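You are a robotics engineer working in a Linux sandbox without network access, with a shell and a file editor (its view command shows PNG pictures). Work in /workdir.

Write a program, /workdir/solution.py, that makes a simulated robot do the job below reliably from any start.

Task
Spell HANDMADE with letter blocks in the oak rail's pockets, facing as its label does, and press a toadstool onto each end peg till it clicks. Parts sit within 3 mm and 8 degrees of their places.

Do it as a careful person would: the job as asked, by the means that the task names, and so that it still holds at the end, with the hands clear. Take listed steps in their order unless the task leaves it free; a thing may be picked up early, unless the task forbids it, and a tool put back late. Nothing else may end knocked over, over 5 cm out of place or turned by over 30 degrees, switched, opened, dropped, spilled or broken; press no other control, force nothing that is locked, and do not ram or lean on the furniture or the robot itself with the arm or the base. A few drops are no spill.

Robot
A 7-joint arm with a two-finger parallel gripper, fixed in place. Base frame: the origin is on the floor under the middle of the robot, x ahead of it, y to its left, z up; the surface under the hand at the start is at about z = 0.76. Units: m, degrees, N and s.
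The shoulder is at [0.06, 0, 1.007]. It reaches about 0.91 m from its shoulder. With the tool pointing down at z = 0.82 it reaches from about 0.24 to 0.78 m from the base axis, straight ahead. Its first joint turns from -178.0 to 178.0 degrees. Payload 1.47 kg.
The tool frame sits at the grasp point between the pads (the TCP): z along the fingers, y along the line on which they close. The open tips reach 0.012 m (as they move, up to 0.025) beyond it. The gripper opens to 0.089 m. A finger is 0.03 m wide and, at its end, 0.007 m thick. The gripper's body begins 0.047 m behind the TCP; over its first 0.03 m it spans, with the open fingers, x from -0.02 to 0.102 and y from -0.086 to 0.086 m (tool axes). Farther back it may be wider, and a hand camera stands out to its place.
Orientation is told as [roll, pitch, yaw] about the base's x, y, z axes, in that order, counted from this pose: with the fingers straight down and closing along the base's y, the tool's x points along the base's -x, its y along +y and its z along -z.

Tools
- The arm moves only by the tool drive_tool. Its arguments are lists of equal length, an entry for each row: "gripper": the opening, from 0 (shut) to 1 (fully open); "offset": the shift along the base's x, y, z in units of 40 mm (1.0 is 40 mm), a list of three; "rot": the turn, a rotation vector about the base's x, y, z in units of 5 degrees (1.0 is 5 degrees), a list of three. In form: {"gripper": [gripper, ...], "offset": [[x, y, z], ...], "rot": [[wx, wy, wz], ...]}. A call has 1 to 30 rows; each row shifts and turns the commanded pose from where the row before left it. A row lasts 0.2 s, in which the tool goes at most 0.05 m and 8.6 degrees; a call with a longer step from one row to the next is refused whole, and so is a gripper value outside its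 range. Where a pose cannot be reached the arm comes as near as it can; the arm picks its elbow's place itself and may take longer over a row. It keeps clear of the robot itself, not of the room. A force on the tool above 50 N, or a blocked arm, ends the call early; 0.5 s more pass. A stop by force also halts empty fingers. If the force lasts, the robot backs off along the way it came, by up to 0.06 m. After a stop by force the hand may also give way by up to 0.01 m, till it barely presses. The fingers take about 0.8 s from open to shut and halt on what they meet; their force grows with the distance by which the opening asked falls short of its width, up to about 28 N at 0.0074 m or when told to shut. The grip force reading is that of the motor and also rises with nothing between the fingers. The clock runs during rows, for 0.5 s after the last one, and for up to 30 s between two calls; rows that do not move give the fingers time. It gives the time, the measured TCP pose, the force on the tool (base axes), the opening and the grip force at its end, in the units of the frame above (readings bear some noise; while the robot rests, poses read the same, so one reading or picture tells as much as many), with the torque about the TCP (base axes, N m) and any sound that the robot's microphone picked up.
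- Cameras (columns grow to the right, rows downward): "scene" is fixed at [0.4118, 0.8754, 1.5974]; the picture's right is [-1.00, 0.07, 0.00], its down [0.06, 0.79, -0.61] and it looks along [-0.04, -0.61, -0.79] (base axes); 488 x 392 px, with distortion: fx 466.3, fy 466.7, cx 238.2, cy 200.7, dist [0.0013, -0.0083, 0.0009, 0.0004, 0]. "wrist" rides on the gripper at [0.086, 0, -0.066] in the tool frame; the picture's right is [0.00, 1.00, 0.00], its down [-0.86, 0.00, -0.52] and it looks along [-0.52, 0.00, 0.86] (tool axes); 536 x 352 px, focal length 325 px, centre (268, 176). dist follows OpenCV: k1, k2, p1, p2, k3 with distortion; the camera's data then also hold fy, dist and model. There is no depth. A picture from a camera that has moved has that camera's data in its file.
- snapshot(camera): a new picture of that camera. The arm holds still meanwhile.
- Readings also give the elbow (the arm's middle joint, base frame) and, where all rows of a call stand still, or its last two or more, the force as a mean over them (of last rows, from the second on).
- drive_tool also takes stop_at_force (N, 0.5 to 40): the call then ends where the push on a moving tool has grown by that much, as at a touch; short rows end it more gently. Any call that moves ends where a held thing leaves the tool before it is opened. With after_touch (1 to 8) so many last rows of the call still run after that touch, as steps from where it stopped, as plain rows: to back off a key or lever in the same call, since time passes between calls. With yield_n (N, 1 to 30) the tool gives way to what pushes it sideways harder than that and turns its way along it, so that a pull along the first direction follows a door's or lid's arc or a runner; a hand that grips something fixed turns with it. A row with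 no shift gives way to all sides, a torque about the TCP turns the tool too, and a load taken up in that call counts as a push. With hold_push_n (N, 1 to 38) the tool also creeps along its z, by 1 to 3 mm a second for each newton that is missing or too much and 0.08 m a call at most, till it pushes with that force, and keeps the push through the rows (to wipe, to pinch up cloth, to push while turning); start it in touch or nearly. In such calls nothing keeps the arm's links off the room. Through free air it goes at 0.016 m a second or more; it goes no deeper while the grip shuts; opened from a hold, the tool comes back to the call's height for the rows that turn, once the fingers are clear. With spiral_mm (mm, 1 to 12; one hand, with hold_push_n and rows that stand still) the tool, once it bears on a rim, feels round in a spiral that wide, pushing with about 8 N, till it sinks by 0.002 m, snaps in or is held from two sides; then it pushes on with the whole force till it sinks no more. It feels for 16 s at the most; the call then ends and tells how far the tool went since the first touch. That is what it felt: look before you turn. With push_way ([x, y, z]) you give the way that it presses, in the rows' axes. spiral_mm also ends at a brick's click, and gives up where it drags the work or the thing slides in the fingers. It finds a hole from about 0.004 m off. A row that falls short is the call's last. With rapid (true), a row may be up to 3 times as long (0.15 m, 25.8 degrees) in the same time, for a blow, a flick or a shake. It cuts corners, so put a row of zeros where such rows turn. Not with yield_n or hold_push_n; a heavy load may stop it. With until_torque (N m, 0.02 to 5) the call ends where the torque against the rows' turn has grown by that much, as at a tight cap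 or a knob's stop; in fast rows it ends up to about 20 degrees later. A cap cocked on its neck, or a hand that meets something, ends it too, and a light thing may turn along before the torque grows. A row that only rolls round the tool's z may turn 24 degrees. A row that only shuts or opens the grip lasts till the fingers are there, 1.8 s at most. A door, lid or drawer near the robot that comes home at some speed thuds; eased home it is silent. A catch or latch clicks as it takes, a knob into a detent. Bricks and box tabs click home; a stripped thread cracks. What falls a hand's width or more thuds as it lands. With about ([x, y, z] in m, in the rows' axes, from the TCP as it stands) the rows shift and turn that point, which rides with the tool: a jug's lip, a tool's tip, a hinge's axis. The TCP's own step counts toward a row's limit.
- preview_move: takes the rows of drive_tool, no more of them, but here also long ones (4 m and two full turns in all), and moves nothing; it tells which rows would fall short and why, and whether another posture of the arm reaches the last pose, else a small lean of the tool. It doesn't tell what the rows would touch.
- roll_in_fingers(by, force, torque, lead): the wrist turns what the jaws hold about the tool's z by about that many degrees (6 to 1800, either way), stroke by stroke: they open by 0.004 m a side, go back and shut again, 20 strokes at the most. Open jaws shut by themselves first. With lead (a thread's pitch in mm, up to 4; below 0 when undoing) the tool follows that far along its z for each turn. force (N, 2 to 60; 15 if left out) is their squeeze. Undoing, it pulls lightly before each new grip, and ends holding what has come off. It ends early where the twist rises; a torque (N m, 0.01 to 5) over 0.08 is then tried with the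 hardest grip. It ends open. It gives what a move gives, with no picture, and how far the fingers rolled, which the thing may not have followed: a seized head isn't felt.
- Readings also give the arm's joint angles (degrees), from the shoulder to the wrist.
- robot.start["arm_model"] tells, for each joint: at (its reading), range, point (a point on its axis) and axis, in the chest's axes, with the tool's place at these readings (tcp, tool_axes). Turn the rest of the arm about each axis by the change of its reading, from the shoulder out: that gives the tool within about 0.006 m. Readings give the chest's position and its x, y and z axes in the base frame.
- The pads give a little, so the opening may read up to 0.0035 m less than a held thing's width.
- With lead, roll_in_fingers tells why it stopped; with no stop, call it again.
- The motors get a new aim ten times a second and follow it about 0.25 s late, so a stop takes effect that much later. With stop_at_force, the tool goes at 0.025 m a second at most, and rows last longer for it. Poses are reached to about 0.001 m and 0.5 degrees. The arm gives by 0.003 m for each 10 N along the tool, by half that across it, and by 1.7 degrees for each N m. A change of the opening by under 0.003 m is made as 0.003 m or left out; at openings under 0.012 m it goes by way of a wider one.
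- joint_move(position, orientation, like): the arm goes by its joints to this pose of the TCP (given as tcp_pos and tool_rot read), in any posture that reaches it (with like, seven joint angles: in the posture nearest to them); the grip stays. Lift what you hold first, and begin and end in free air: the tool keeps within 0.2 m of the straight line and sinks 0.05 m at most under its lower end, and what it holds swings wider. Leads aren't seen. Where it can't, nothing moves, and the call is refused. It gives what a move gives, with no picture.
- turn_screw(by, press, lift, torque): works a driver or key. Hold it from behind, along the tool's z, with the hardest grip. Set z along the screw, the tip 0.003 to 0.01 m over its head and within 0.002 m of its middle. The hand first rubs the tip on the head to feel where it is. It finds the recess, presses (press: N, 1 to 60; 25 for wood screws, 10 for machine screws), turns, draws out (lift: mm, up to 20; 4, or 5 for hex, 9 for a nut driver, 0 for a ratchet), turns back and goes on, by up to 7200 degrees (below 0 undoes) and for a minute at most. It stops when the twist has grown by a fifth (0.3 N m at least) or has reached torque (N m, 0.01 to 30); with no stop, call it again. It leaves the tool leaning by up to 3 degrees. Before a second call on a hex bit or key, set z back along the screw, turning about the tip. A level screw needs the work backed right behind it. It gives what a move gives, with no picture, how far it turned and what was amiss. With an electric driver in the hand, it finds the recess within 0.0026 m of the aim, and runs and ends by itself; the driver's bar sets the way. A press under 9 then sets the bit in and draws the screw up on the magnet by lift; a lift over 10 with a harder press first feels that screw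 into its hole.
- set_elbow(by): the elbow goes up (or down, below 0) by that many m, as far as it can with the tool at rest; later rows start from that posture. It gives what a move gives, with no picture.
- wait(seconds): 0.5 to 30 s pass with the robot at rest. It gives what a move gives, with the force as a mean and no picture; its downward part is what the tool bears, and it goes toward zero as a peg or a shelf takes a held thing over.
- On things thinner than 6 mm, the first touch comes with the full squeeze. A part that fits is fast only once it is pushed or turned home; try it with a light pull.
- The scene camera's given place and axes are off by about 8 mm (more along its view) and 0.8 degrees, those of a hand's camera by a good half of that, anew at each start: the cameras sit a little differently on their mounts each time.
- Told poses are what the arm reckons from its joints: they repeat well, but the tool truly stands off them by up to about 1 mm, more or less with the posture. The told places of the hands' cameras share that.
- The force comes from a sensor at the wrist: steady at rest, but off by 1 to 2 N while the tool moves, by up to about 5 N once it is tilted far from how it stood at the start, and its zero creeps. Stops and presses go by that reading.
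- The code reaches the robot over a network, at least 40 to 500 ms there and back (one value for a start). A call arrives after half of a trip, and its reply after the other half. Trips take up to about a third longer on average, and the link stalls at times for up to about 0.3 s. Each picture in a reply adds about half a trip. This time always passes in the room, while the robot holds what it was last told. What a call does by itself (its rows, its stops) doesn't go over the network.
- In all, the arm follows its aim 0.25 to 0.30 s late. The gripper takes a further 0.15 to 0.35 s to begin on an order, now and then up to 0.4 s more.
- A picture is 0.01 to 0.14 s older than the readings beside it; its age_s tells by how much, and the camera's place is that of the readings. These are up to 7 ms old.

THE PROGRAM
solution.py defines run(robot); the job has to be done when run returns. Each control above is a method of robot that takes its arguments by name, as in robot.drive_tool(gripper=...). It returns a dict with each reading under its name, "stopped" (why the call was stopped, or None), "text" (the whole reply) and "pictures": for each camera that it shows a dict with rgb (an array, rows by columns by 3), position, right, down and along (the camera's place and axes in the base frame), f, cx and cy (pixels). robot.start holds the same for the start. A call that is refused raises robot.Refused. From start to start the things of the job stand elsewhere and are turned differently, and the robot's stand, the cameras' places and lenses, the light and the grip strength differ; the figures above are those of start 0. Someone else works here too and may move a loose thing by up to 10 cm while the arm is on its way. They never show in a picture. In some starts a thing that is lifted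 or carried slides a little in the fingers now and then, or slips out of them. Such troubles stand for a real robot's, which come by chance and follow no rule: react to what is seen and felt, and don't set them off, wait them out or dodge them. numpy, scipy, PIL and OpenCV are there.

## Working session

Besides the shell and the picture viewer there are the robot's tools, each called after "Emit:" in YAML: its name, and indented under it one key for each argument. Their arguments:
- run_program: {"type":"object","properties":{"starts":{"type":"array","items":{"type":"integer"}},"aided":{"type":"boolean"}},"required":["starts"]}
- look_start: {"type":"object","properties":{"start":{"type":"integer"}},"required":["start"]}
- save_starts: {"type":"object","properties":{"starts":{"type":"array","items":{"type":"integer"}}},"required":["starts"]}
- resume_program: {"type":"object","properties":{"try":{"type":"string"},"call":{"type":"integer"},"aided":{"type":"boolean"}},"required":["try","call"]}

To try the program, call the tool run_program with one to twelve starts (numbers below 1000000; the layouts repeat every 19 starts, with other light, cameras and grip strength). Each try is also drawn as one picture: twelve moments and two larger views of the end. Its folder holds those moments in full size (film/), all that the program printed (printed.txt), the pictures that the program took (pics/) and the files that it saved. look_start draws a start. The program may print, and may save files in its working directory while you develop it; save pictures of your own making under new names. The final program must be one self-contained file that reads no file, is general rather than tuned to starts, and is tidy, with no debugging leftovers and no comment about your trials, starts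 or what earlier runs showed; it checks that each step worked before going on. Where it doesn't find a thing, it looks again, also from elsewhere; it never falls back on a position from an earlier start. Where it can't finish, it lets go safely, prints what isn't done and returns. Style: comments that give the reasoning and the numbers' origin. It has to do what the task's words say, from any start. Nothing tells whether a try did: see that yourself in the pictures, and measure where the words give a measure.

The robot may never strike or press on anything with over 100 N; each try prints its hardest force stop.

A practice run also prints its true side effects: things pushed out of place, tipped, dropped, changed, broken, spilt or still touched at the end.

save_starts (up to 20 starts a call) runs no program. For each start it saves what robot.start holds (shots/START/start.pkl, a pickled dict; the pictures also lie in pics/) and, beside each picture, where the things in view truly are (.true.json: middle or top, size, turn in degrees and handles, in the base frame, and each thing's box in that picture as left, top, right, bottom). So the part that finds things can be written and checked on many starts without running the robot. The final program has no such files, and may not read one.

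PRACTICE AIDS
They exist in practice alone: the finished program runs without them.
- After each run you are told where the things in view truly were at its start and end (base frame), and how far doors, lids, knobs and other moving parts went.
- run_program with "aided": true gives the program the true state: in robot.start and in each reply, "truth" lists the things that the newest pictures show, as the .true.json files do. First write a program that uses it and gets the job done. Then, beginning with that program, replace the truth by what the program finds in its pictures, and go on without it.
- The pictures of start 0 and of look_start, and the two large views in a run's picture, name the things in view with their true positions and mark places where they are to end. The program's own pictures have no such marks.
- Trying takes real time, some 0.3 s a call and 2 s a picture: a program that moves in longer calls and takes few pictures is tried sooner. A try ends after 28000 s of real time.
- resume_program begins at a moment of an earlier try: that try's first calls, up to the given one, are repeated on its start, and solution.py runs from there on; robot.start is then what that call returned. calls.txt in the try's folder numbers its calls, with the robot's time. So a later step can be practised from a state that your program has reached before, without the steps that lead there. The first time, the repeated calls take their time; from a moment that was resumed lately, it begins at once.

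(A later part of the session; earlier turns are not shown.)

```bash
cd /workdir; cat src/g_plan.py; cat fault_mix.py; cat fault_drop.py
```

```text
# ---------------------------------------------------------------- planning a grasp

PAD = 0.010          # the middle of the pads lies this far beyond the TCP
TRAVEL_HEIGHT = 0.10  # over the table: 13 mm more than a toadstool on its peg, the tallest thing on the way
HOVER = 0.065        # this far back from its grasp, a part is in the middle of the wrist picture
SINK = 0.005         # in laying a part down the tips may come first; it then settles by 3 mm at the most
OUT_OF_REACH = -1.0  # in place of a clearance
# Shifts of the tool along its x and z for awkward grasps: off to one side, or with the very tips.
OFFSETS = ((0, 0), (0.007, 0), (-0.007, 0), (0, -0.007))
# Gripper body, camera and wrist in the tool's frame, from the task's figures and the scene picture.
BODY = [box([-0.02, -0.05, -0.077], [0.02, 0.05, -0.047]), box([0.02, -0.02, -0.10], [0.104, 0.02, -0.047]),
        box([-0.045, -0.065, -0.28], [0.045, 0.065, -0.077])]


def surface(solid, spacing):
    frame, half = solid
    grid = np.stack(np.meshgrid(*(np.linspace(-h, h, int(2 * h / spacing) + 2) for h in half)), -1).reshape(-1, 3)
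    return apply(frame, grid[(abs(grid) > half - 1e-9).any(axis=1)])


@functools.lru_cache(maxsize=None)
def hand_points(opening):
    return np.concatenate([surface(solid, 0.008) for solid in finger_boxes(opening, shape=PADDED_FINGER)]
                          + [surface(solid, 0.02) for solid in BODY])


def clearance(points, obstacles, table):
    """The least distance of the points from the table and the boxes, counted up to 20 mm."""
    least = min(0.02, points[:, 2].min() - table)
    points = points[points[:, 2] < table + TRAVEL_HEIGHT + 0.02]
    for frame, half in obstacles if len(points) else ():
        near = np.linalg.norm(points - frame[:3, 3], axis=1) < norm(half) + 0.02
        if near.any():
            least = min(least, box_distance(points[near], (frame, half)).min())
    return least


def backed(tool, distance):
    return tool @ pose(place=[0, 0, -distance])


def lean_of(frame):
    """Degrees between a frame's z axis and the vertical, be it up or down."""
    return float(np.degrees(np.arccos(min(1.0, abs(frame[2, 2])))))


def lean_cost(tool):
    """Beyond 40 degrees the hand's body comes down among the parts."""
    return (lean_of(tool) + max(0, lean_of(tool) - 40)) / 10


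def lowest(tool, opening):
    return (hand_points(opening) @ tool[2, :3]).min() + tool[2, 3]


def rests(kind, hold, width, more):
    """How a part can be put on the table with level jaws: its axes, up to a turn about the vertical.

    `more` is the number of moves that may follow: with none it has to stand, with one it may
    lie, with two it may also be on its head."""
    closing = hold[:3, 1]
    if not more:
        ups = [UP]
    elif kind == TOADSTOOL:
        # It comes to lie on rim and foot, 71 degrees over; let go at 80 degrees it tips that way too.
        ups = [turn(unit(closing * [1, 1, 0]) * tilt) @ UP for tilt in (71, -71, 80, -80)]
    else:
        ups = [side * axis for axis in np.eye(3)[:2] for side in (1, -1)]
    turns = [levelling(up, UP) for up in ups] + [rot_x(180)] * (more > 1)
    return [axes for axes in turns if abs(axes[2] @ closing) < 0.2 and axes[2] @ hold[:3, 2] < -0.3
            and lowest(resting(kind, axes, (0, 0), 0) @ hold, width) > 0.002 - SINK * bool(more)]


Plan = collections.namedtuple("Plan", "hold width opening goal slot")   # hold: the tool in the part's frame


class Planner:
    """Finds one hold that serves both to pick a part up and to put it down."""

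    def __init__(self, arm, scene):
        self.arm, self.scene = arm, scene

    def raised(self, tool, loaded):
        """The pose lifted, if need be, till the hand and what it holds pass over everything."""
        drop = max(0.05 if loaded else 0.026, tool[2, 3] - lowest(tool, FULL_OPENING))
        return shifted(tool, UP * max(0, self.scene.table + TRAVEL_HEIGHT + drop - tool[2, 3]))

    def room(self, tool, width, opening, obstacles):
        """Clearance of the hand at a pose and on its way there."""
        if not all(map(self.arm.reaches, (tool, self.raised(tool, True), self.raised(backed(tool, HOVER), False)))):
            return OUT_OF_REACH
        stations = [(tool, width)] + [(backed(tool, distance), opening) for distance in (0, 0.015, 0.035, HOVER)]
        points = np.concatenate([apply(frame, hand_points(gap)) for frame, gap in stations])
        return clearance(points, obstacles, self.scene.table)

    def over_clutter(self, tool):
        """Share of the hand that hangs low over anything but bare cloth, where unknown things may stand."""
        points = apply(tool, hand_points(FULL_OPENING))
        return np.mean((points[:, 2] < self.scene.table + 0.07) & ~self.scene.on_cloth(points))

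    def grasps(self, part, leans, offsets):
        """Tool poses with the pads on the part and the tips off the table, as (cost, tool, width)."""
        axes, middle, cap = part.frame[:3, :3], part.frame[:3, 3], []
        if part.kind == TOADSTOOL:
            # From above, the pads can take only the cap's drum, or the foot of one that has tumbled.
            slanted = lean_of(part.frame) > 10
            level = unit(np.cross(UP, axes[:, 2])) if slanted else axes[:, 0]
            handles = [(2 * CAP_RADIUS, 0.003)] + [(0.022, -0.018)] * int(axes[2, 2] < 0.5)
            closings = [(turn(axes[:, 2] * a) @ level, width, middle + z * axes[:, 2])
                        for a in range(0, 360, 180 if slanted else 20) for width, z in handles]
            cap = solids(part.kind, part.frame)[:-1]
        else:
            # The pads take the half that is to be the upper one, so the tips stay clear of the rail.
            upper = middle + 0.0135 * (axes[:, 2] if axes[2, 2] > -0.5 else UP)
            closings = [(side * axes[:, k], BLOCK[k], upper if k < 2 else middle) for k in range(3) for side in (1, -1)]
        for (closing, width, pad), lean, (x, z) in itertools.product(closings, leans, offsets):
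            if abs(closing[2]) > 0.65:
                continue
            along = turn(closing * lean) @ unit(closing * closing[2] - UP)
            tool = pose(np.column_stack([np.cross(closing, along), closing, along]), pad - PAD * along)
            # 2.5 mm nearer to the camera, a block's far edge is in the picture too.
            tool = tool @ pose(place=[x - 0.0025 * (part.kind != TOADSTOOL), 0, z])
            tool = shifted(tool, UP * max(0, self.scene.table + 0.004 - lowest(tool, width)))
            across, _, ahead = apply(inverse(tool), pad)
            if abs(across) > 0.012 or ahead > fingertip(width) - 0.005:
                continue
            if not cap or width > CAP_RADIUS * 1.5 or clearance(apply(tool, hand_points(width)), cap,
                                                                self.scene.table) > 0.002:
                yield lean_cost(tool) + 300 * np.hypot(x, z), tool, width

    def holds(self, part, grasps):
        """Those of the grasps that are clear where the part is now, as (cost, hold, width, opening)."""
        obstacles, found = self.scene.obstacles(part), []
        for cost, tool, width in grasps:
            # Something unseen may be in the way: another lean is tried first, then another pair of faces.
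            failed = [other for other in self.scene.failed_grasps
                      if norm((tool - other)[:3, 3]) < 0.025 and abs(tool[:3, 1] @ other[:3, 1]) > 0.9]
            if len(failed) >= 3:
                continue
            cost += 10 * self.over_clutter(tool) + sum(1 + 2 * (turn_between(tool, other) < 8) for other in failed)
            # 8 mm of play on each side, or less where the neighbours stand close.
            for play in (0.016, 0.012, 0.008):
                room = self.room(tool, width, width + play, obstacles)
                if room > 0.002:
                    tight = (0.016 - play) * 200 + 500 * max(0, 0.007 - room)
                    found.append((cost + tight, inverse(part.frame) @ tool, width, width + play))
                if room > 0.007 or room == OUT_OF_REACH:
                    break
        return found

    def workable(self, part, options):
        """Of the (cost, plan), those whose way down is clear too, the cheapest first."""
        obstacles, refused = self.scene.obstacles(part), []
        for _, plan in sorted(options, key=lambda option: option[0]):
            ends = part.frame @ plan.hold, plan.goal @ plan.hold
            if any(norm((a - b)[:3, 3]) < 0.02 and turn_between(a, b) < 4 for a in ends for b in refused):
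                continue
            end = shifted(ends[1], UP * SINK * (plan.goal[2, 2] < 0.9))
            if self.room(end, plan.width, plan.width + 0.012, obstacles) < 0.002:
                continue
            # A leaning hand may bring the wrist to its stops, which only the robot itself knows well.
            for tool in ends:
                if lean_of(tool) > 12 and not self.arm.could_go(self.raised(tool, True), tool, backed(tool, HOVER)):
                    refused.append(tool)
                    break
            else:
                yield plan
            if len(refused) > 30:
                return

    def upright_holds(self, part):
        return self.holds(part, self.grasps(part, range(-30, 31, 5), [(0, 0)])) if part.frame[2, 2] > 0.9 else []

    def homeward(self, part, home):
        options = [(cost, Plan(*hold, home, None)) for cost, *hold in self.upright_holds(part)]
        return next(self.workable(part, options), None)

    def direct(self, part, slot):
        """Straight to its place on the rail."""
        rail, options = self.scene.rail, []
        for cost, hold, width, opening in self.upright_holds(part):
            for yaw in range(0, 360, 20) if part.kind == TOADSTOOL else (0,):
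                goal = rail @ SLOTS[slot][1] @ pose(rot_z(yaw))
                # The camera should stand over the rail, where bare pockets or an end show the rail's place.
                camera_side = (inverse(rail) @ goal @ hold)[0, 0]
                wanted = np.sign(SLOTS[slot][1][0, 3]) if part.kind == TOADSTOOL else 1
                extra = 3 * (1 - abs(camera_side)) + 0.7 * (1 - wanted * camera_side)
                options.append((cost + extra, Plan(hold, width, opening, goal, slot)))
        return next(self.workable(part, options), None)

    def free_spots(self, part, count=8):
        """Bare cloth within easy reach as (cost, place): near the part, and well away from other things."""
        disc = lathe([(0.012, 0), (0.026, 0), (0.04, 0)], 12)
        bearing = heading(part.frame[:3, 3] - self.arm.shoulder)
        spots = np.array([self.arm.shoulder * [1, 1, 0] + rot_z(bearing + a) @ [r, 0, self.scene.table + 0.02]
                          for r in np.arange(0.34, 0.63, 0.02) for a in np.arange(-90, 91, 2.0)])
        spots = spots[self.scene.on_cloth(spots[:, None] + disc).mean(axis=1) > 0.97]
        room = np.min([box_distance(spots, solid) for solid in self.scene.obstacles(part)], axis=0)
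        costs = 6 * np.linalg.norm(spots - part.frame[:3, 3], axis=1) + 100 * np.maximum(0, 0.075 - room)
        chosen = []
        for k in np.argsort(costs):
            if len(chosen) < count and room[k] > 0.04 and all(norm(spots[k] - s) > 0.04 for _, s in chosen):
                chosen.append((costs[k], spots[k]))
        return chosen

    def ways_down(self, part, holds, more):
        """Plans for putting the part on a free spot."""
        spots, options = self.free_spots(part), []
        for cost, hold, width, opening in holds:
            for axes, (spot_cost, spot) in itertools.product(rests(part.kind, hold, width, more), spots):
                # Standing, it is best turned as it will be in the rail. Lying, it is best across the
                # arm's reach: the wrist is then neither too near nor too far when the hand leans.
                across = heading(spot - self.arm.shoulder) + 90 - heading(axes[:, 2])
                best, weight = (across, 4) if more else (heading(self.scene.rail[:3, 0]), 1)
                for off in range(0, 360, 30):
                    goal = resting(part.kind, rot_z(best + off) @ axes, spot, self.scene.table)
                    extra = spot_cost + lean_cost(goal @ hold) + weight * abs(np.sin(np.radians(off)))
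                    options.append((cost + extra, Plan(hold, width, opening, goal, None)))
        return self.workable(part, options)

    def route(self, part, more):
        """The first move of a row of 1 + `more` that leave the part standing on a free spot."""
        grasps = [(cost, tool, width) for cost, tool, width in self.grasps(part, range(-70, 71, 5), OFFSETS)
                  if rests(part.kind, inverse(part.frame) @ tool, width, more)]
        holds = sorted(self.holds(part, grasps), key=lambda hold: hold[0])[:80]
        here, dead_ends = part.frame, []
        for plan in self.ways_down(part, holds, more):
            if any(norm((plan.goal - end)[:3, 3]) < 0.02 and turn_between(plan.goal, end) < 45 for end in dead_ends):
                continue
            part.frame = plan.goal
            onward = not more or self.route(part, more - 1)
            part.frame = here
            if onward:
                return plan
            dead_ends.append(plan.goal)
            if len(dead_ends) > 3:
                break
        return None

    def detour(self, part):
        """The shortest route comes first, so each move brings the end nearer."""
        routes = (self.route(part, more) for more in range(1 if part.frame[2, 2] > 0.9 else 3))
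        return next(filter(None, routes), None)

    def way_back(self):
        """Somewhere to put the held part down as it is held."""
        part, width = self.scene.held, round(self.arm.width, 3)
        held = [(0, inverse(self.scene.in_hand), width, width + 0.012)]
        return next((plan for more in range(3) for plan in self.ways_down(part, held, more)), None)

# ================= fault injection: wrong beliefs, a missed click, a toppled spare block =================
_F = dict(rng=None, done=set())
def _once(tag):
    if tag in _F['done']: return False
    _F['done'].add(tag); return True
def _rnd(job):
    if _F['rng'] is None: _F['rng'] = np.random.default_rng(int(abs(sum(job.robot.start['tcp_pos'])) * 1e4) + 2)
    return _F['rng']
def _jolt(job, frame, far, spin):
    r = _rnd(job)
    return pose(rot_z(r.uniform(-spin, spin)) @ frame[:3, :3], frame[:3, 3] + rot_z(r.uniform(0, 360)) @ [r.uniform(0.2, 1) * far, 0, 0])
_insert = Job.insert
def _insert2(job, plan):
    if plan.slot in (0, 3) and _once(('rail', plan.slot)):
        new = _jolt(job, job.scene.rail, 0.1 if plan.slot == 0 else 0.05, 12); L('FAULT rail', _rel(new)); _print('FAULT rail', _rel(new)); job.scene.move_rail(new)
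    return _insert(job, plan)
Job.insert = _insert2
_press = Job.press
def _press2(job):
    if job.scene.held and _once('press'):
        L('FAULT no press'); return False
    return _press(job)
Job.press = _press2
def _topple(job):
    sc = job.scene
    for part in [p for p in sc.parts if p.kind in 'FW']:
        for side in (1, -1):
            way = part.frame[:3, 1] * side
            end = part.frame[:3, 3] + way * 0.05
            if min(box_distance(end, s) for s in sc.obstacles(part)) < 0.04 or not sc.on_cloth(end + way * 0.03): continue
            for yaw in (90, -90):
                t = pose(rot_z(heading(way) + yaw) @ DOWN, part.frame[:3, 3] - way * 0.03 + UP * (0.018 + 0.0255))
                if job.arm.reaches(t) and job.planner.room(t, 0.0, 0.0, sc.obstacles(part)) > 0.003:
                    job.travel(t, 0); job.arm.go(shifted(t, way * 0.05), step=0.006); job.arm.go(shifted(job.arm.tool, UP * 0.08)); L('FAULT toppled', part.kind); _print('FAULT toppled', part.kind)
                    job.see(part.frame[:3, 3], [0, 90, 180, 270], 25, 0.3)
                    return
def _work(self):
    self.attempt('rail', self.survey)
    for _ in range(2):
        for slot in [0, 1, 2, 3, 8, 9]:
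            if slot in (1, 9) and _once(('moved', slot)):
                for p in self.scene.loose(SLOTS[slot][0]):
                    p.frame = _jolt(self, p.frame, 0.1, 40); L('FAULT moved', p.kind, _rel(p.frame))
            for _ in range(TRIES):
                if self.done(slot) or not self.attempt(SLOTS[slot][0], self.fill, slot): break
    self.attempt('topple', _topple, self)
    self.attempt('table', self.round_up); self.tidy()
    _print('RESULT', [self.done(s) for s in [0, 1, 2, 3, 8, 9]])
Job.work = _work
Job.finish = lambda self: self.put_back()

# ================= fault injection: drops =================
_rng = None
_ONLY = [8, 0, 9, 1]
_drops = collections.Counter()
_drive3 = Arm.drive
def _dropping(arm, offsets, turns, **k):
    global _rng
    job = _state['job']; sc = job.scene
    if _rng is None: _rng = np.random.default_rng(int(abs(sum(job.robot.start['tcp_pos'])) * 1e4) + 1)
    if sc.held and not k and len(offsets) > 9 and arm.tool[2, 3] > 0.89 and _drops[_state['slot']] < 1:
        _drops[_state['slot']] += 1
        n = int(_rng.integers(0, len(offsets) - 3))
        L('DROP', sc.held.kind, 'row', n, 'of', len(offsets))
        g = [0.0] * n + [(arm.width + 0.012) / FULL_OPENING] * 4
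        arm.reply = arm.robot.drive_tool(gripper=g, offset=offsets[:n + 4], rot=turns[:n + 4])
        arm.reply = arm.robot.drive_tool(gripper=[0.0], offset=[[0, 0, 0]], rot=[[0, 0, 0]])
        return 'left'
    return _drive3(arm, offsets, turns, **k)
Arm.drive = _dropping
def _work(self):
    self.attempt('rail', self.survey)
    for _ in range(2):
        for slot in _ONLY:
            _state['slot'] = slot
            for _ in range(TRIES):
                if self.done(slot) or not self.attempt(SLOTS[slot][0], self.fill, slot): break
    self.attempt('table', self.round_up); self.tidy()
    _print('RESULT', [self.done(s) for s in _ONLY])
Job.work = _work
Job.finish = lambda self: self.put_back()
```

```bash
cd /workdir; cat t32.py t33.py; cat dev_tail.py; cat src/e_parts.py
```

```text
"""stats of the rail's crosswise edges, with the true belief and with one slid along the rail"""
from lib import *
import os
from multiprocessing import Pool
def one(run):
    P=load_pics(run);out=[];rng=np.random.default_rng(len(P))
    for n,p in enumerate(P[:-1]):
        if n<14 or p['rail'] is None: continue
        v=view_of(p); row=[]
        for dx in (0,rng.uniform(.008,.08)*rng.choice([-1,1])):
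            class A: tool=p['tool']; width=p['width']
            sc=Scene(A); sc.rail=p['rail']; sc.table=sc.rail[2,3]-.04
            for k,f,s,h in p['parts']:
                q=Part(k,f);q.slot=s;sc.parts.append(q)
                if h: q.frame=p['tool']@P[n+1]['in_hand']
            sc.move_rail(sc.rail@pose(place=[dx,0,0]))
            import lib; keep=[]; f0=lib.fit
            def spy(*a): r=f0(*a); keep.append(r); return r
            lib.fit=spy; r=sc.fit_rail([v],sc.rail,(7,5,3,2)); lib.fit=f0
            rail,E=keep[0]; e=E[0]; ac=abs(e.gradients@rail[:3,0])>abs(e.gradients@rail[:3,1])
            oth=np.concatenate([x.agreeing() for x in E[1:]]+[np.zeros(0,bool)])
            left=(inverse(p['rail'])@rail)[0,3]*1000
            row.append([r.share,r.visible,e.agreeing()[ac].sum(),ac.sum(),oth.sum(),len(oth),left])
        over=any(h for *_,h in p['parts']) and (abs(apply(inverse(p['rail']),p['tool'][:3,3])[:2])<RAIL[:2]/2+0.02).all()
        out.append((run,n,over,np.array(row)))
    return out
runs=[r for r in sorted(os.listdir('runs')) if r.startswith(tuple(sys.argv[1:]))]
with Pool(2) as pool: R=sum(pool.map(one,runs),[])
pickle.dump(R,open('/tmp/t32.pkl','wb'))
import pickle,numpy as np
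np.set_printoptions(suppress=True,precision=2,linewidth=200)
R=pickle.load(open('/tmp/t32.pkl','rb'))
for over in (True,False):
  S=[r for r in R if r[2]==over]
  A=np.array([r[3] for r in S]); print('over',over,len(S))
  for k in (0,1):
    a=A[:,k]
    if k: a=a[abs(a[:,6])>4]
    cs=a[:,2]/np.maximum(a[:,3],1); both=(a[:,2]+a[:,4])/np.maximum(a[:,3]+a[:,5],1); n=a[:,3]+a[:,5]
    pc=[0,1,5,25,50,75,95,100]
    print(' shifted' if k else ' true',len(a),'n cross',np.percentile(a[:,3],pc),'n both',np.percentile(n,pc))
    print('    cross share (n>=10)',np.percentile(cs[a[:,3]>=10],pc),(a[:,3]>=10).mean(),' both (n>=15)',np.percentile(both[n>=15],pc),(n>=15).mean())
    for th in (.3,.4,.5): print('    flagged',th,((n>=15)&(both<th)).mean(), 'or cross',(((n>=15)&(both<th))|((a[:,3]>=12)&(cs<th-.1))).mean())


# ================= development logging =================
import pickle, time, traceback
_log = open('log.txt', 'w'); _pics = []
np.set_printoptions(suppress=True, precision=2, linewidth=220)
_NAMES = {'red':'H','blue':'A','green':'N','orange':'D','purple':'M','pink':'E','teal':'F','black':'W','wooden':'toadstool'}
_print = print
_state = {}
def L(*a):
    _print(*a, file=_log, flush=True)
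def print(*a):
    L('PRINT', *a); _print(*a)
def _rel(frame):
    sc = _state['job'].scene
    f = inverse(sc.rail) @ frame if sc.rail is not None else frame
    return '%s%s' % (np.round(f[:3, 3] * 1000, 1), np.round(turn_of(f[:3, :3]), 1))
def _wrap(cls, name, before=None, after=None):
    f = getattr(cls, name)
    def g(self, *a, **k):
        if before: before(self, *a, **k)
        r = f(self, *a, **k)
        if after: after(self, r, *a, **k)
        return r
    setattr(cls, name, g)
def _drove(arm, r, offsets, turns, **k):
    sc = _state['job'].scene; rp = arm.reply; _state['calls'] += 1
    extra = [l for l in rp['text'].split('\n') if l.startswith(('heard', 'out of'))]
    L('    go t=%.1f n=%d %s' % (rp['time'], len(offsets), k or ''), 'tcp', np.round(arm.tool[:3, 3] * 1000, 1), 'F', rp['wrist_force'], 'w', rp['gripper_width'], 'J', np.round(rp['joint angles'])[[2, 4, 6]].astype(int),
      ('held ' + _rel(arm.tool @ sc.in_hand)) if sc.held else '', (r or '')[:110], *extra)
_drive = Arm.drive
def _drive2(arm, offsets, turns, **k):
    r = 'RAISED'
    try:
        r = _drive(arm, offsets, turns, **k); return r
    finally: _drove(arm, r, offsets, turns, **k)
Arm.drive = _drive2
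class _Robot:
    def __init__(s, r): s._r = r
    def __getattr__(s, n): return getattr(s._r, n)
    def snapshot(s, camera):
        r = s._r.snapshot(camera=camera); _state['truth'] = r.get('truth', [])
        job = _state['job']; sc = job.scene
        p = dict(r['pictures'][camera]); p['rgb'] = cv2.imencode('.png', np.asarray(p['rgb']))[1]
        _pics.append(dict(camera=camera, pic=p, truth=r.get('truth'), tool=job.arm.tool, width=job.arm.width, mount=sc.mount, rail=sc.rail,
                          parts=[(q.kind, q.frame, q.slot, q is sc.held) for q in sc.parts], in_hand=sc.in_hand))
        L('  PIC', len(_pics) - 1, camera)
        return r
def _true(kind, frame):
    c = [t for t in _state.get('truth') or [] if ('letter' in t['name'] or 'toad' in t['name']) and _NAMES[t['name'].split()[0]] == kind]
    if not c: return ''
    t = min(c, key=lambda t: norm(t['centre'] - frame[:3, 3]))
    return 'err %s yaw %.0f/%.0f tilt %.0f/%s' % (np.round((frame[:3, 3] - t['centre']) * 1000, 1), heading(frame[:3, 0]), t['yaw'], angle_between(frame[:3, 2], UP), t.get('tilt'))
def _parts(sc):
    for p in sc.parts:
        e = letter_evidence(p.readings)
        L('   part', p.kind, p.slot, _rel(p.frame), 'margin %.2f' % (e[0] - e[1:].max()), 'd %.2f' % p.distance)
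def _railfit(sc, r, views, guess, reaches):
    L('    railfit', _rel(r[0]), 'share %.2f n %d worth %d' % r[1:])
_wrap(Scene, 'fit_rail', after=_railfit)
def _held_before(sc, view): _state['ih'] = sc.in_hand
def _held(sc, r, view):
    d = sc.in_hand[:3, 3] - _state['ih'][:3, 3]
    L('    held', sc.held.kind, 'slid', np.round(d * 1000, 1), np.round(turn_of(sc.in_hand[:3, :3] @ _state['ih'][:3, :3].T), 1), 'share %.2f' % _state['share'].get(sc.held.frame.tobytes(), -1), _true(sc.held.kind, sc.held.frame))
_state['share'] = {}
_wrap(Scene, 'fit_held', after=lambda sc, r, *a: _state['share'].update({r[0].tobytes(): r[1]}))
_wrap(Scene, 'follow_held', _held_before, _held)
_wrap(Scene, 'take', lambda sc, part: _state.update(ih=inverse(sc.arm.tool) @ part.frame), _held)
def _fp_before(sc, view): _state['before'] = list(sc.parts)
def _fp(sc, r, view):
    for p in _state['before']:
        if p not in sc.parts: L('    GONE', p.kind, p.slot, _rel(p.frame))
    for p in sc.parts:
        if p not in _state['before']: L('    NEW', p.kind, _rel(p.frame))
_wrap(Scene, 'follow_parts', _fp_before, _fp)
_wrap(Job, 'survey', after=lambda j, r: (L('SURVEY rail', j.scene.rail[:3, 3] * 1000, heading(j.scene.rail[:3, 0]), 'mount', j.scene.mount[:3, 3] * 1000, turn_of(j.scene.mount[:3, :3])), _parts(j.scene)))
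_wrap(Job, 'fill', before=lambda j, slot: L('FILL', slot, SLOTS[slot][0], 'cpu %.0f' % time.process_time()))
_wrap(Job, 'pick', before=lambda j, part, plan: L(' PICK', part.kind, _rel(part.frame), 'lean %.0f->%.0f' % (lean_of(part.frame @ plan.hold), lean_of(plan.goal @ plan.hold)), 'w', plan.width, plan.opening, 'tilt %.0f->%.0f' % (angle_between(part.frame[:3, 2], UP), angle_between(plan.goal[:3, 2], UP)), 'goal', _rel(plan.goal), plan.slot, 'cpu %.0f' % time.process_time()))
for _n in ('insert', 'press_on', 'set_down', 'release', 'search', 'find_rail_again', 'inspect', 'press_on_top', 'examine', 'put_back', 'straighten', 'restore'):
    if hasattr(Job, _n): _wrap(Job, _n, before=lambda j, *a, _n=_n, **k: L(' ' + _n.upper()))
_fit_part = fit_part
def fit_part(views, kind, frame, sigma, reaches=(4, 3, 2), *a, **k):
    r = _fit_part(views, kind, frame, sigma, reaches, *a, **k)
    import sys
    who = sys._getframe(1).f_code.co_name
    if who in ('release',): L('   FIT', who, kind, _rel(r[0]), 'moved', np.round((r[0] - frame)[:3, 3] * 1000, 1), 'share %.2f n %d' % r[1:], _true(kind, r[0]))
    return r
def _added(sc, r, kind, frame, views):
    p = sc.parts[-1]
    if len(views) > 1: L('    IDENTIFIED', kind, p.slot, _rel(p.frame), _true(kind, p.frame))
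_wrap(Scene, 'add', after=_added)
_wrap(Arm, 'could_go', after=lambda a, r, *f: r or L('    refused', np.round(a.polar(f[1]), 2)))
_wrap(Job, '__init__', after=lambda j, r, robot: _state.update(job=j, calls=0))
_run = run
def run(robot):
    try:
        _run(_Robot(robot))
    except Exception:
        L(traceback.format_exc()); _print(traceback.format_exc()[-600:])
    L('END cpu %.0f' % time.process_time()); _parts(_state['job'].scene)
    pickle.dump(_pics, open('pics.pkl', 'wb'))
# ---------------------------------------------------------------- seeing blocks and toadstools

ON_TABLE = freedom((6, 6, 0.3), (0.05, 0.05, 10))
TUMBLED = freedom((4, 4, 4), (8, 8, 8))
STEPS = np.array(list(itertools.product((0, -1, 1), repeat=3)))
GOOD_FIT = 0.6      # share of the edge points: a part bears out about 0.9, clutter of its colour under 0.55


def outline(view, hull):
    """Points 2.5 px apart along the silhouette of a convex body, with their outward normals."""
    pixels = view.project(hull)
    order = cv2.convexHull(pixels.astype(np.float32), returnPoints=False).ravel()
    order = np.r_[order, order[0]]
    along = np.r_[0, np.cumsum(np.linalg.norm(np.diff(pixels[order], axis=0), axis=1))]
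    at = np.arange(0.01, along[-1], max(2.5, along[-1] / 150))
    piece = np.searchsorted(along, at) - 1
    sides = np.diff(hull[order], axis=0)[piece]
    points = hull[order[piece]] + sides * ((at - along[piece]) / np.diff(along)[piece])[:, None]
    normals = unit(np.cross(sides, points - view.place))
    return points, normals * np.sign(((points - hull.mean(axis=0)) * normals).sum(axis=1))[:, None]


def creases(view, frame):
    """Points along those edges of a block where two faces meet that both look at the camera."""
    eye = apply(inverse(frame), view.place)
    facing = abs(eye) - BLOCK / 2 > 0.2 * norm(eye)
    points, normals = [np.zeros((0, 3))], [np.zeros((0, 3))]
    for axis in range(3):
        if facing[axis - 1] and facing[axis - 2]:
            line = np.tile(np.sign(eye) * (BLOCK / 2 - 0.00045), (8, 1))
            line[:, axis] = np.linspace(-0.35, 0.35, 8) * BLOCK[axis]
            points.append(apply(frame, line))
            normals.append(unit(np.cross(frame[:3, axis], points[-1] - view.place)))
    return np.concatenate(points), np.concatenate(normals)


def silhouette(view, hull):
    return cv2.convexHull(np.clip(view.project(hull), -2000, 2000).astype(np.float32))


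def beside(view, hull, points, gap):
    """Which points are seen at least so many pixels outside a body's silhouette."""
    shape = silhouette(view, hull)
    return np.array([cv2.pointPolygonTest(shape, tuple(map(float, p)), True) < -gap for p in view.project(points)])


def from_below(view, toadstool):
    return apply(inverse(toadstool), view.place)[2] < RIM_Z


def part_edges(view, kind, frame, reach, others=()):
    def seen(points, normals, paint):
        shown = view.shows(points, others, border=reach + 1)
        return Edges(view, points[shown], normals[shown], reach, inside=paint and view.paint(paint))

    if kind != TOADSTOOL:
        edges = [seen(*outline(view, apply(frame, BLOCK_HULL)), kind)]
        return edges + [seen(*creases(view, frame), None)] * (reach <= 4)
    # Seen from above its rim the cap hides some of the stem; from below it is the other way round.
    bodies = [(apply(frame, CAP_HULL), kind), (apply(frame, STEM_HULL), "stem")]
    (near, near_paint), (far, far_paint) = bodies[::-1] if from_below(view, frame) else bodies
    points, normals = outline(view, far)
    clear = beside(view, near, points, 3)
    return [seen(*outline(view, near), near_paint), seen(points[clear], normals[clear], far_paint)]


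def fit_part(views, kind, frame, sigma, reaches=(4, 3, 2), others=(), axes=np.eye(3)):
    """The part's pose by its edges, and the share and number of edge points that agree."""
    def measure(guess, reach):
        return [e for view in views for e in part_edges(view, kind, guess, reach, others)]

    fitted, edges = fit(frame, measure, sigma, reaches, axes)
    if kind == TOADSTOOL:
        # It is round, so a turn about its own axis means nothing.
        fitted = pose(levelling(frame[:3, 2], fitted[:3, 2]) @ frame[:3, :3], fitted[:3, 3])
    return (fitted, *support(edges))


def glyph_match(view, kind, plane, scale, slack):
    """How well the letter is found on a plane within some cells of its middle, and where."""
    cell = GLYPH_CELL * scale
    patch = view.flatten(view.ink, plane, [(GLYPH_HALF + slack) * cell] * 2, cell)
    glyph = GLYPHS[kind]
    _, match, _, at = cv2.minMaxLoc(cv2.matchTemplate(patch, glyph, cv2.TM_CCOEFF_NORMED))
    # Grain on a blank face may look like anything, but it is faint: ink is at least 0.12 lighter.
    contrast = match * patch[at[1]:at[1] + len(glyph), at[0]:at[0] + len(glyph)].std() / glyph.std()
    return match * ramp(contrast, 0.03, 0.12), (np.array(at) - slack) * cell


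def on_letter(view, kind, frame):
    """A block's pose shifted along a lettered face, by up to 12 mm, till the letter is where it is seen."""
    for face, scale in FACES if kind != TOADSTOOL else ():
        plane = frame @ face
        if unit(view.place - plane[:3, 3]) @ plane[:3, 2] > 0.3:
            match, shift = glyph_match(view, kind, plane, scale, 16)
            if match > 0.65:
                yield shifted(frame, plane[:3, :2] @ shift)


def read_letters(view, kind, frame, others=()):
    """For each flip and lettered face: the weighted match of the letter there, and the weight."""
    readings = np.zeros((len(FLIPS), len(FACES), 2))
    for (i, flip), (j, (face, scale)) in itertools.product(enumerate(FLIPS), enumerate(FACES)):
        plane = frame @ flip @ face
        sight = view.place - plane[:3, 3]
        # A letter that is squeezed to under 6 px can't be read; from 12 px on it is plain.
        weight = ramp(0.015 * scale * view.focal * (sight @ plane[:3, 2]) / (sight @ sight), 6, 12)
        spots = np.array(list(itertools.product((-1, 0, 1), (-1, 0, 1), (0,)))) * 0.008 * scale
        if weight > 0 and view.shows(apply(plane, spots), others).all():
            readings[i, j] = weight * glyph_match(view, kind, plane, scale, 2)[0], weight
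    return readings


def letter_evidence(readings):
    """For each flip: above 0 where letters are seen as they should be, below 0 where a face is blank."""
    match, weight = readings[..., 0], readings[..., 1]
    return ((match - 0.45 * weight) / np.maximum(weight, 1)).sum(axis=1)


def skin_in_view(view, kind, frames):
    """For one pose or many: the points of the painted surface, and how many pixels each takes up."""
    points, normals = SKINS[kind]
    axes = np.swapaxes(frames[..., :3, :3], -1, -2)
    points = points @ axes + frames[..., None, :3, 3]
    sight = view.place - points
    depth = np.maximum(-sight @ view.frame[:3, 2], 0.03)
    return points, np.maximum((normals @ axes * sight).sum(axis=-1), 0) * view.focal ** 2 / depth ** 3


def cover(view, kind, frame, others=(), paint=None):
    """The share of a part that is in open view, and the share of that which shows its paint, or another."""
    points, areas = skin_in_view(view, kind, frame)
    if kind == TOADSTOOL and from_below(view, frame):
        areas = areas * beside(view, apply(frame, STEM_HULL), points, 0)
    shown = areas * view.shows(points, others)
    painted = shown * view.sample(view.paint(paint or kind), view.project(points))
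    return shown.sum() / max(areas.sum(), 1e-9), painted.sum() / max(shown.sum(), 1e-9)


class Covering:
    """Scores many poses at once by how much paint, and how little else, their silhouettes take in."""

    def __init__(self, views, kind, others=()):
        self.layers = []
        for view in views:
            # Closing the mask makes letters and dots a part of the painted body.
            paint = cv2.morphologyEx(view.paint(kind), cv2.MORPH_CLOSE, np.ones((9, 9)))
            free = view.uncovered(others, margin=0)
            free[[0, -1]] = free[:, [0, -1]] = 0
            self.layers.append((view, kind, (2 * paint - 1) * free))
            if kind == TOADSTOOL:
                self.layers.append((view, "stem", (2 * view.paint("stem") - 1) * free * (1 - paint)))

    def best(self, frames, count):
        frames, score = np.array(frames), 0
        for view, body, gain in self.layers:
            points, areas = skin_in_view(view, body, frames)
            score = score + (areas * view.sample(gain, view.project(points))).sum(axis=1)
        return frames[np.argsort(-score)[:count]]

    def climb(self, frame):
        """The best pose near by, found in ever smaller steps."""
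        for size in (1, 1, 1, 0.5, 0.5, 0.5, 0.25, 0.25):
            for scale in (freedom((4, 4, 4), (0, 0, 0)), freedom((0, 0, 0), (10, 10, 10))):
                frame = self.best([moved(frame, size * scale * np.tile(step, 2), np.eye(3)) for step in STEPS], 1)[0]
        return frame


def dotted(view, frame):
    """Whether a red cap bears white dots, which tells it from spools, pens and the red block."""
    shape = silhouette(view, apply(frame, CAP_HULL * 0.92))
    inside = np.zeros(view.size[::-1], np.uint8)
    cv2.fillConvexPoly(inside, np.round(shape).astype(np.int32), 1)
    if not inside.any():
        return False
    white = (view.ink > np.median(view.ink[inside > 0]) + 0.3) & (inside > 0)
    sizes = cv2.connectedComponentsWithStats(white.astype(np.uint8))[2][1:, cv2.CC_STAT_AREA] / inside.sum()
    return ((sizes > 0.003) & (sizes < 0.08)).sum() >= 2 and white.sum() < 0.3 * inside.sum()


def peaks(image, least, spacing):
    tops = (image == cv2.dilate(image, np.ones((spacing, spacing)))) & (image > least)
    rows, columns = np.nonzero(tops)
    return np.column_stack([columns, rows])[np.argsort(-image[rows, columns])]


def standing_guesses(view, kind, table, others):
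    """Places where a part of this kind may stand upright on the table."""
    height = TOADSTOOL_HEIGHT if kind == TOADSTOOL else BLOCK[2]
    level = table + (0.7 * height if kind == TOADSTOOL else height)
    plane, span, cell = pose(place=view.on_level(view.size / 2, level)), np.array([0.4, 0.4]), 0.002
    free = view.uncovered(others)
    paint = view.flatten(view.paint(kind) * free, plane, span, cell)
    if kind == TOADSTOOL:
        score = cv2.GaussianBlur(paint, (0, 0), 5) - 0.6 * cv2.GaussianBlur(paint, (0, 0), 12)
        spots = peaks(score, 0.25, 9)
    else:
        ink = view.flatten(view.ink, plane, span, cell)
        blot = cv2.GaussianBlur(ink, (0, 0), 2.2) - cv2.GaussianBlur(ink, (0, 0), 4.5)
        unexplained = view.flatten(free, plane, span, cell) > 0.5
        spots = peaks(blot * (cv2.GaussianBlur(paint, (0, 0), 7) > 0.15) * unexplained, 0.015, 7)
    for spot in spots[:12]:
        place = apply(plane, [*(spot * cell - span), 0])
        if kind == TOADSTOOL:
            yield pose(place=[*place[:2], table + height / 2])
            continue
        tries = [(*glyph_match(view, kind, pose(rot_z(yaw), place), 1.0, 7), yaw) for yaw in range(0, 360, 10)]
        match, shift, yaw = max(tries, key=lambda t: t[0])
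        if match > 0.62:
            yield pose(rot_z(yaw), place) @ pose(place=[*shift, -height / 2])


def standing_parts(view, table, others):
    """The upright parts in a picture, other than those in the given boxes, as (kind, frame)."""
    found = []
    for kind in [*STROKES, TOADSTOOL]:
        plain = 0.57 if kind == TOADSTOOL else 0.42      # letters take up more of the paint than dots do
        for guess in standing_guesses(view, kind, table, others):
            frame, share, count = fit_part([view], kind, guess, ON_TABLE, (5, 4, 3, 2), others)
            _, painted = cover(view, kind, frame, others)
            if kind == TOADSTOOL:
                marked = 0.4 if dotted(view, frame) else -1
            else:
                marked = letter_evidence(read_letters(view, kind, frame, others))[:2].max()
            # A letter that is too small to read has to be made up for by a very true outline.
            if marked >= 0 and share > (GOOD_FIT if marked > 0.2 else 0.82) and count > 25 and painted > plain:
                found.append((marked + share + painted, kind, frame))
    kept = []
    for _, kind, frame in sorted(found, key=lambda f: -f[0]):
        if all(norm((frame - other)[:2, 3]) > 0.02 for _, other in kept):
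            kept.append((kind, frame))
    return kept


def paint_patches(view, kind, table, others):
    """Middles of the patches of a paint that are about as large as a part and that no known part explains."""
    paint = cv2.morphologyEx(view.paint(kind), cv2.MORPH_CLOSE, np.ones((5, 5))) * view.uncovered(others)
    mask = cv2.morphologyEx((paint > 0.6).astype(np.uint8), cv2.MORPH_OPEN, np.ones((5, 5)))
    _, _, stats, middles = cv2.connectedComponentsWithStats(mask)
    for pixels, middle in zip(stats[1:, cv2.CC_STAT_AREA], middles[1:]):
        place = view.on_level(middle, table + 0.02)
        depth = (place - view.place) @ view.frame[:3, 2]
        # A block shows 750 to 2200 square mm; less if it is partly hidden, more if it lies on the rail.
        if 0.0003 < pixels * (depth / view.focal) ** 2 < 0.004 and depth < 0.5:
            yield place


def crossing(views, places):
    """The point nearest to the lines from each camera through its place."""
    across = [np.eye(3) - np.outer(*[unit(place - view.place)] * 2) for view, place in zip(views, places)]
    pull = 0.02 * np.eye(3)      # keeps the answer near the places where the lines are all but parallel
    return np.linalg.solve(sum(across) + pull, sum(a @ p for a, p in zip(across, places)) + pull @ places[0])


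def any_pose(views, kind, middle, others, rail):
    """The pose of a part that may lie or lean in any way, with the share of its edges that agree."""
    if kind == TOADSTOOL:
        turns = [rot_z(a) @ rot_x(b) for b in range(0, 181, 18) for a in range(0, 360, 15)]
        starts = [pose(axes, middle - axes[:, 2] * DOME_Z) for axes in turns]
    else:
        turns = itertools.product(range(0, 360, 15), range(0, 91, 15), range(0, 180, 15))
        starts = [pose(rot_z(a) @ rot_x(b) @ rot_z(c), middle) for a, b, c in turns if b or not c]
    covering, tried = Covering(views, kind, others), []
    for start in covering.best(starts, 150):
        if len(tried) < 8 and all(abs(np.diag(start[:3, :3].T @ other[:3, :3])).min() < 0.9 for other in tried):
            tried.append(start)
    # It may also have come down in a pocket or on a peg, where the rail hides some of it.
    seats = [rail @ seat for _, seat in SLOTS if norm((rail @ seat)[:3, 3] - middle) < 0.045]
    fits = [fit_part(views, kind, guess, TUMBLED, (7, 5, 4, 3, 2), others + [rail_box(rail)])
            for guess in [*map(covering.climb, tried), *seats]]
    return max(fits, key=lambda f: f[1] * f[2])[:2]


def levelled(axes):
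    """The axes turned so that the one nearest to the vertical is vertical."""
    k = abs(axes[2]).argmax()
    return levelling(axes[:, k] * np.sign(axes[2, k]), UP) @ axes


def resting(kind, axes, spot, table):
    """The pose of a part that is turned like this and rests on the table."""
    return pose(axes, [*spot[:2], table - (hull_points(kind) @ axes[2]).min()])
```

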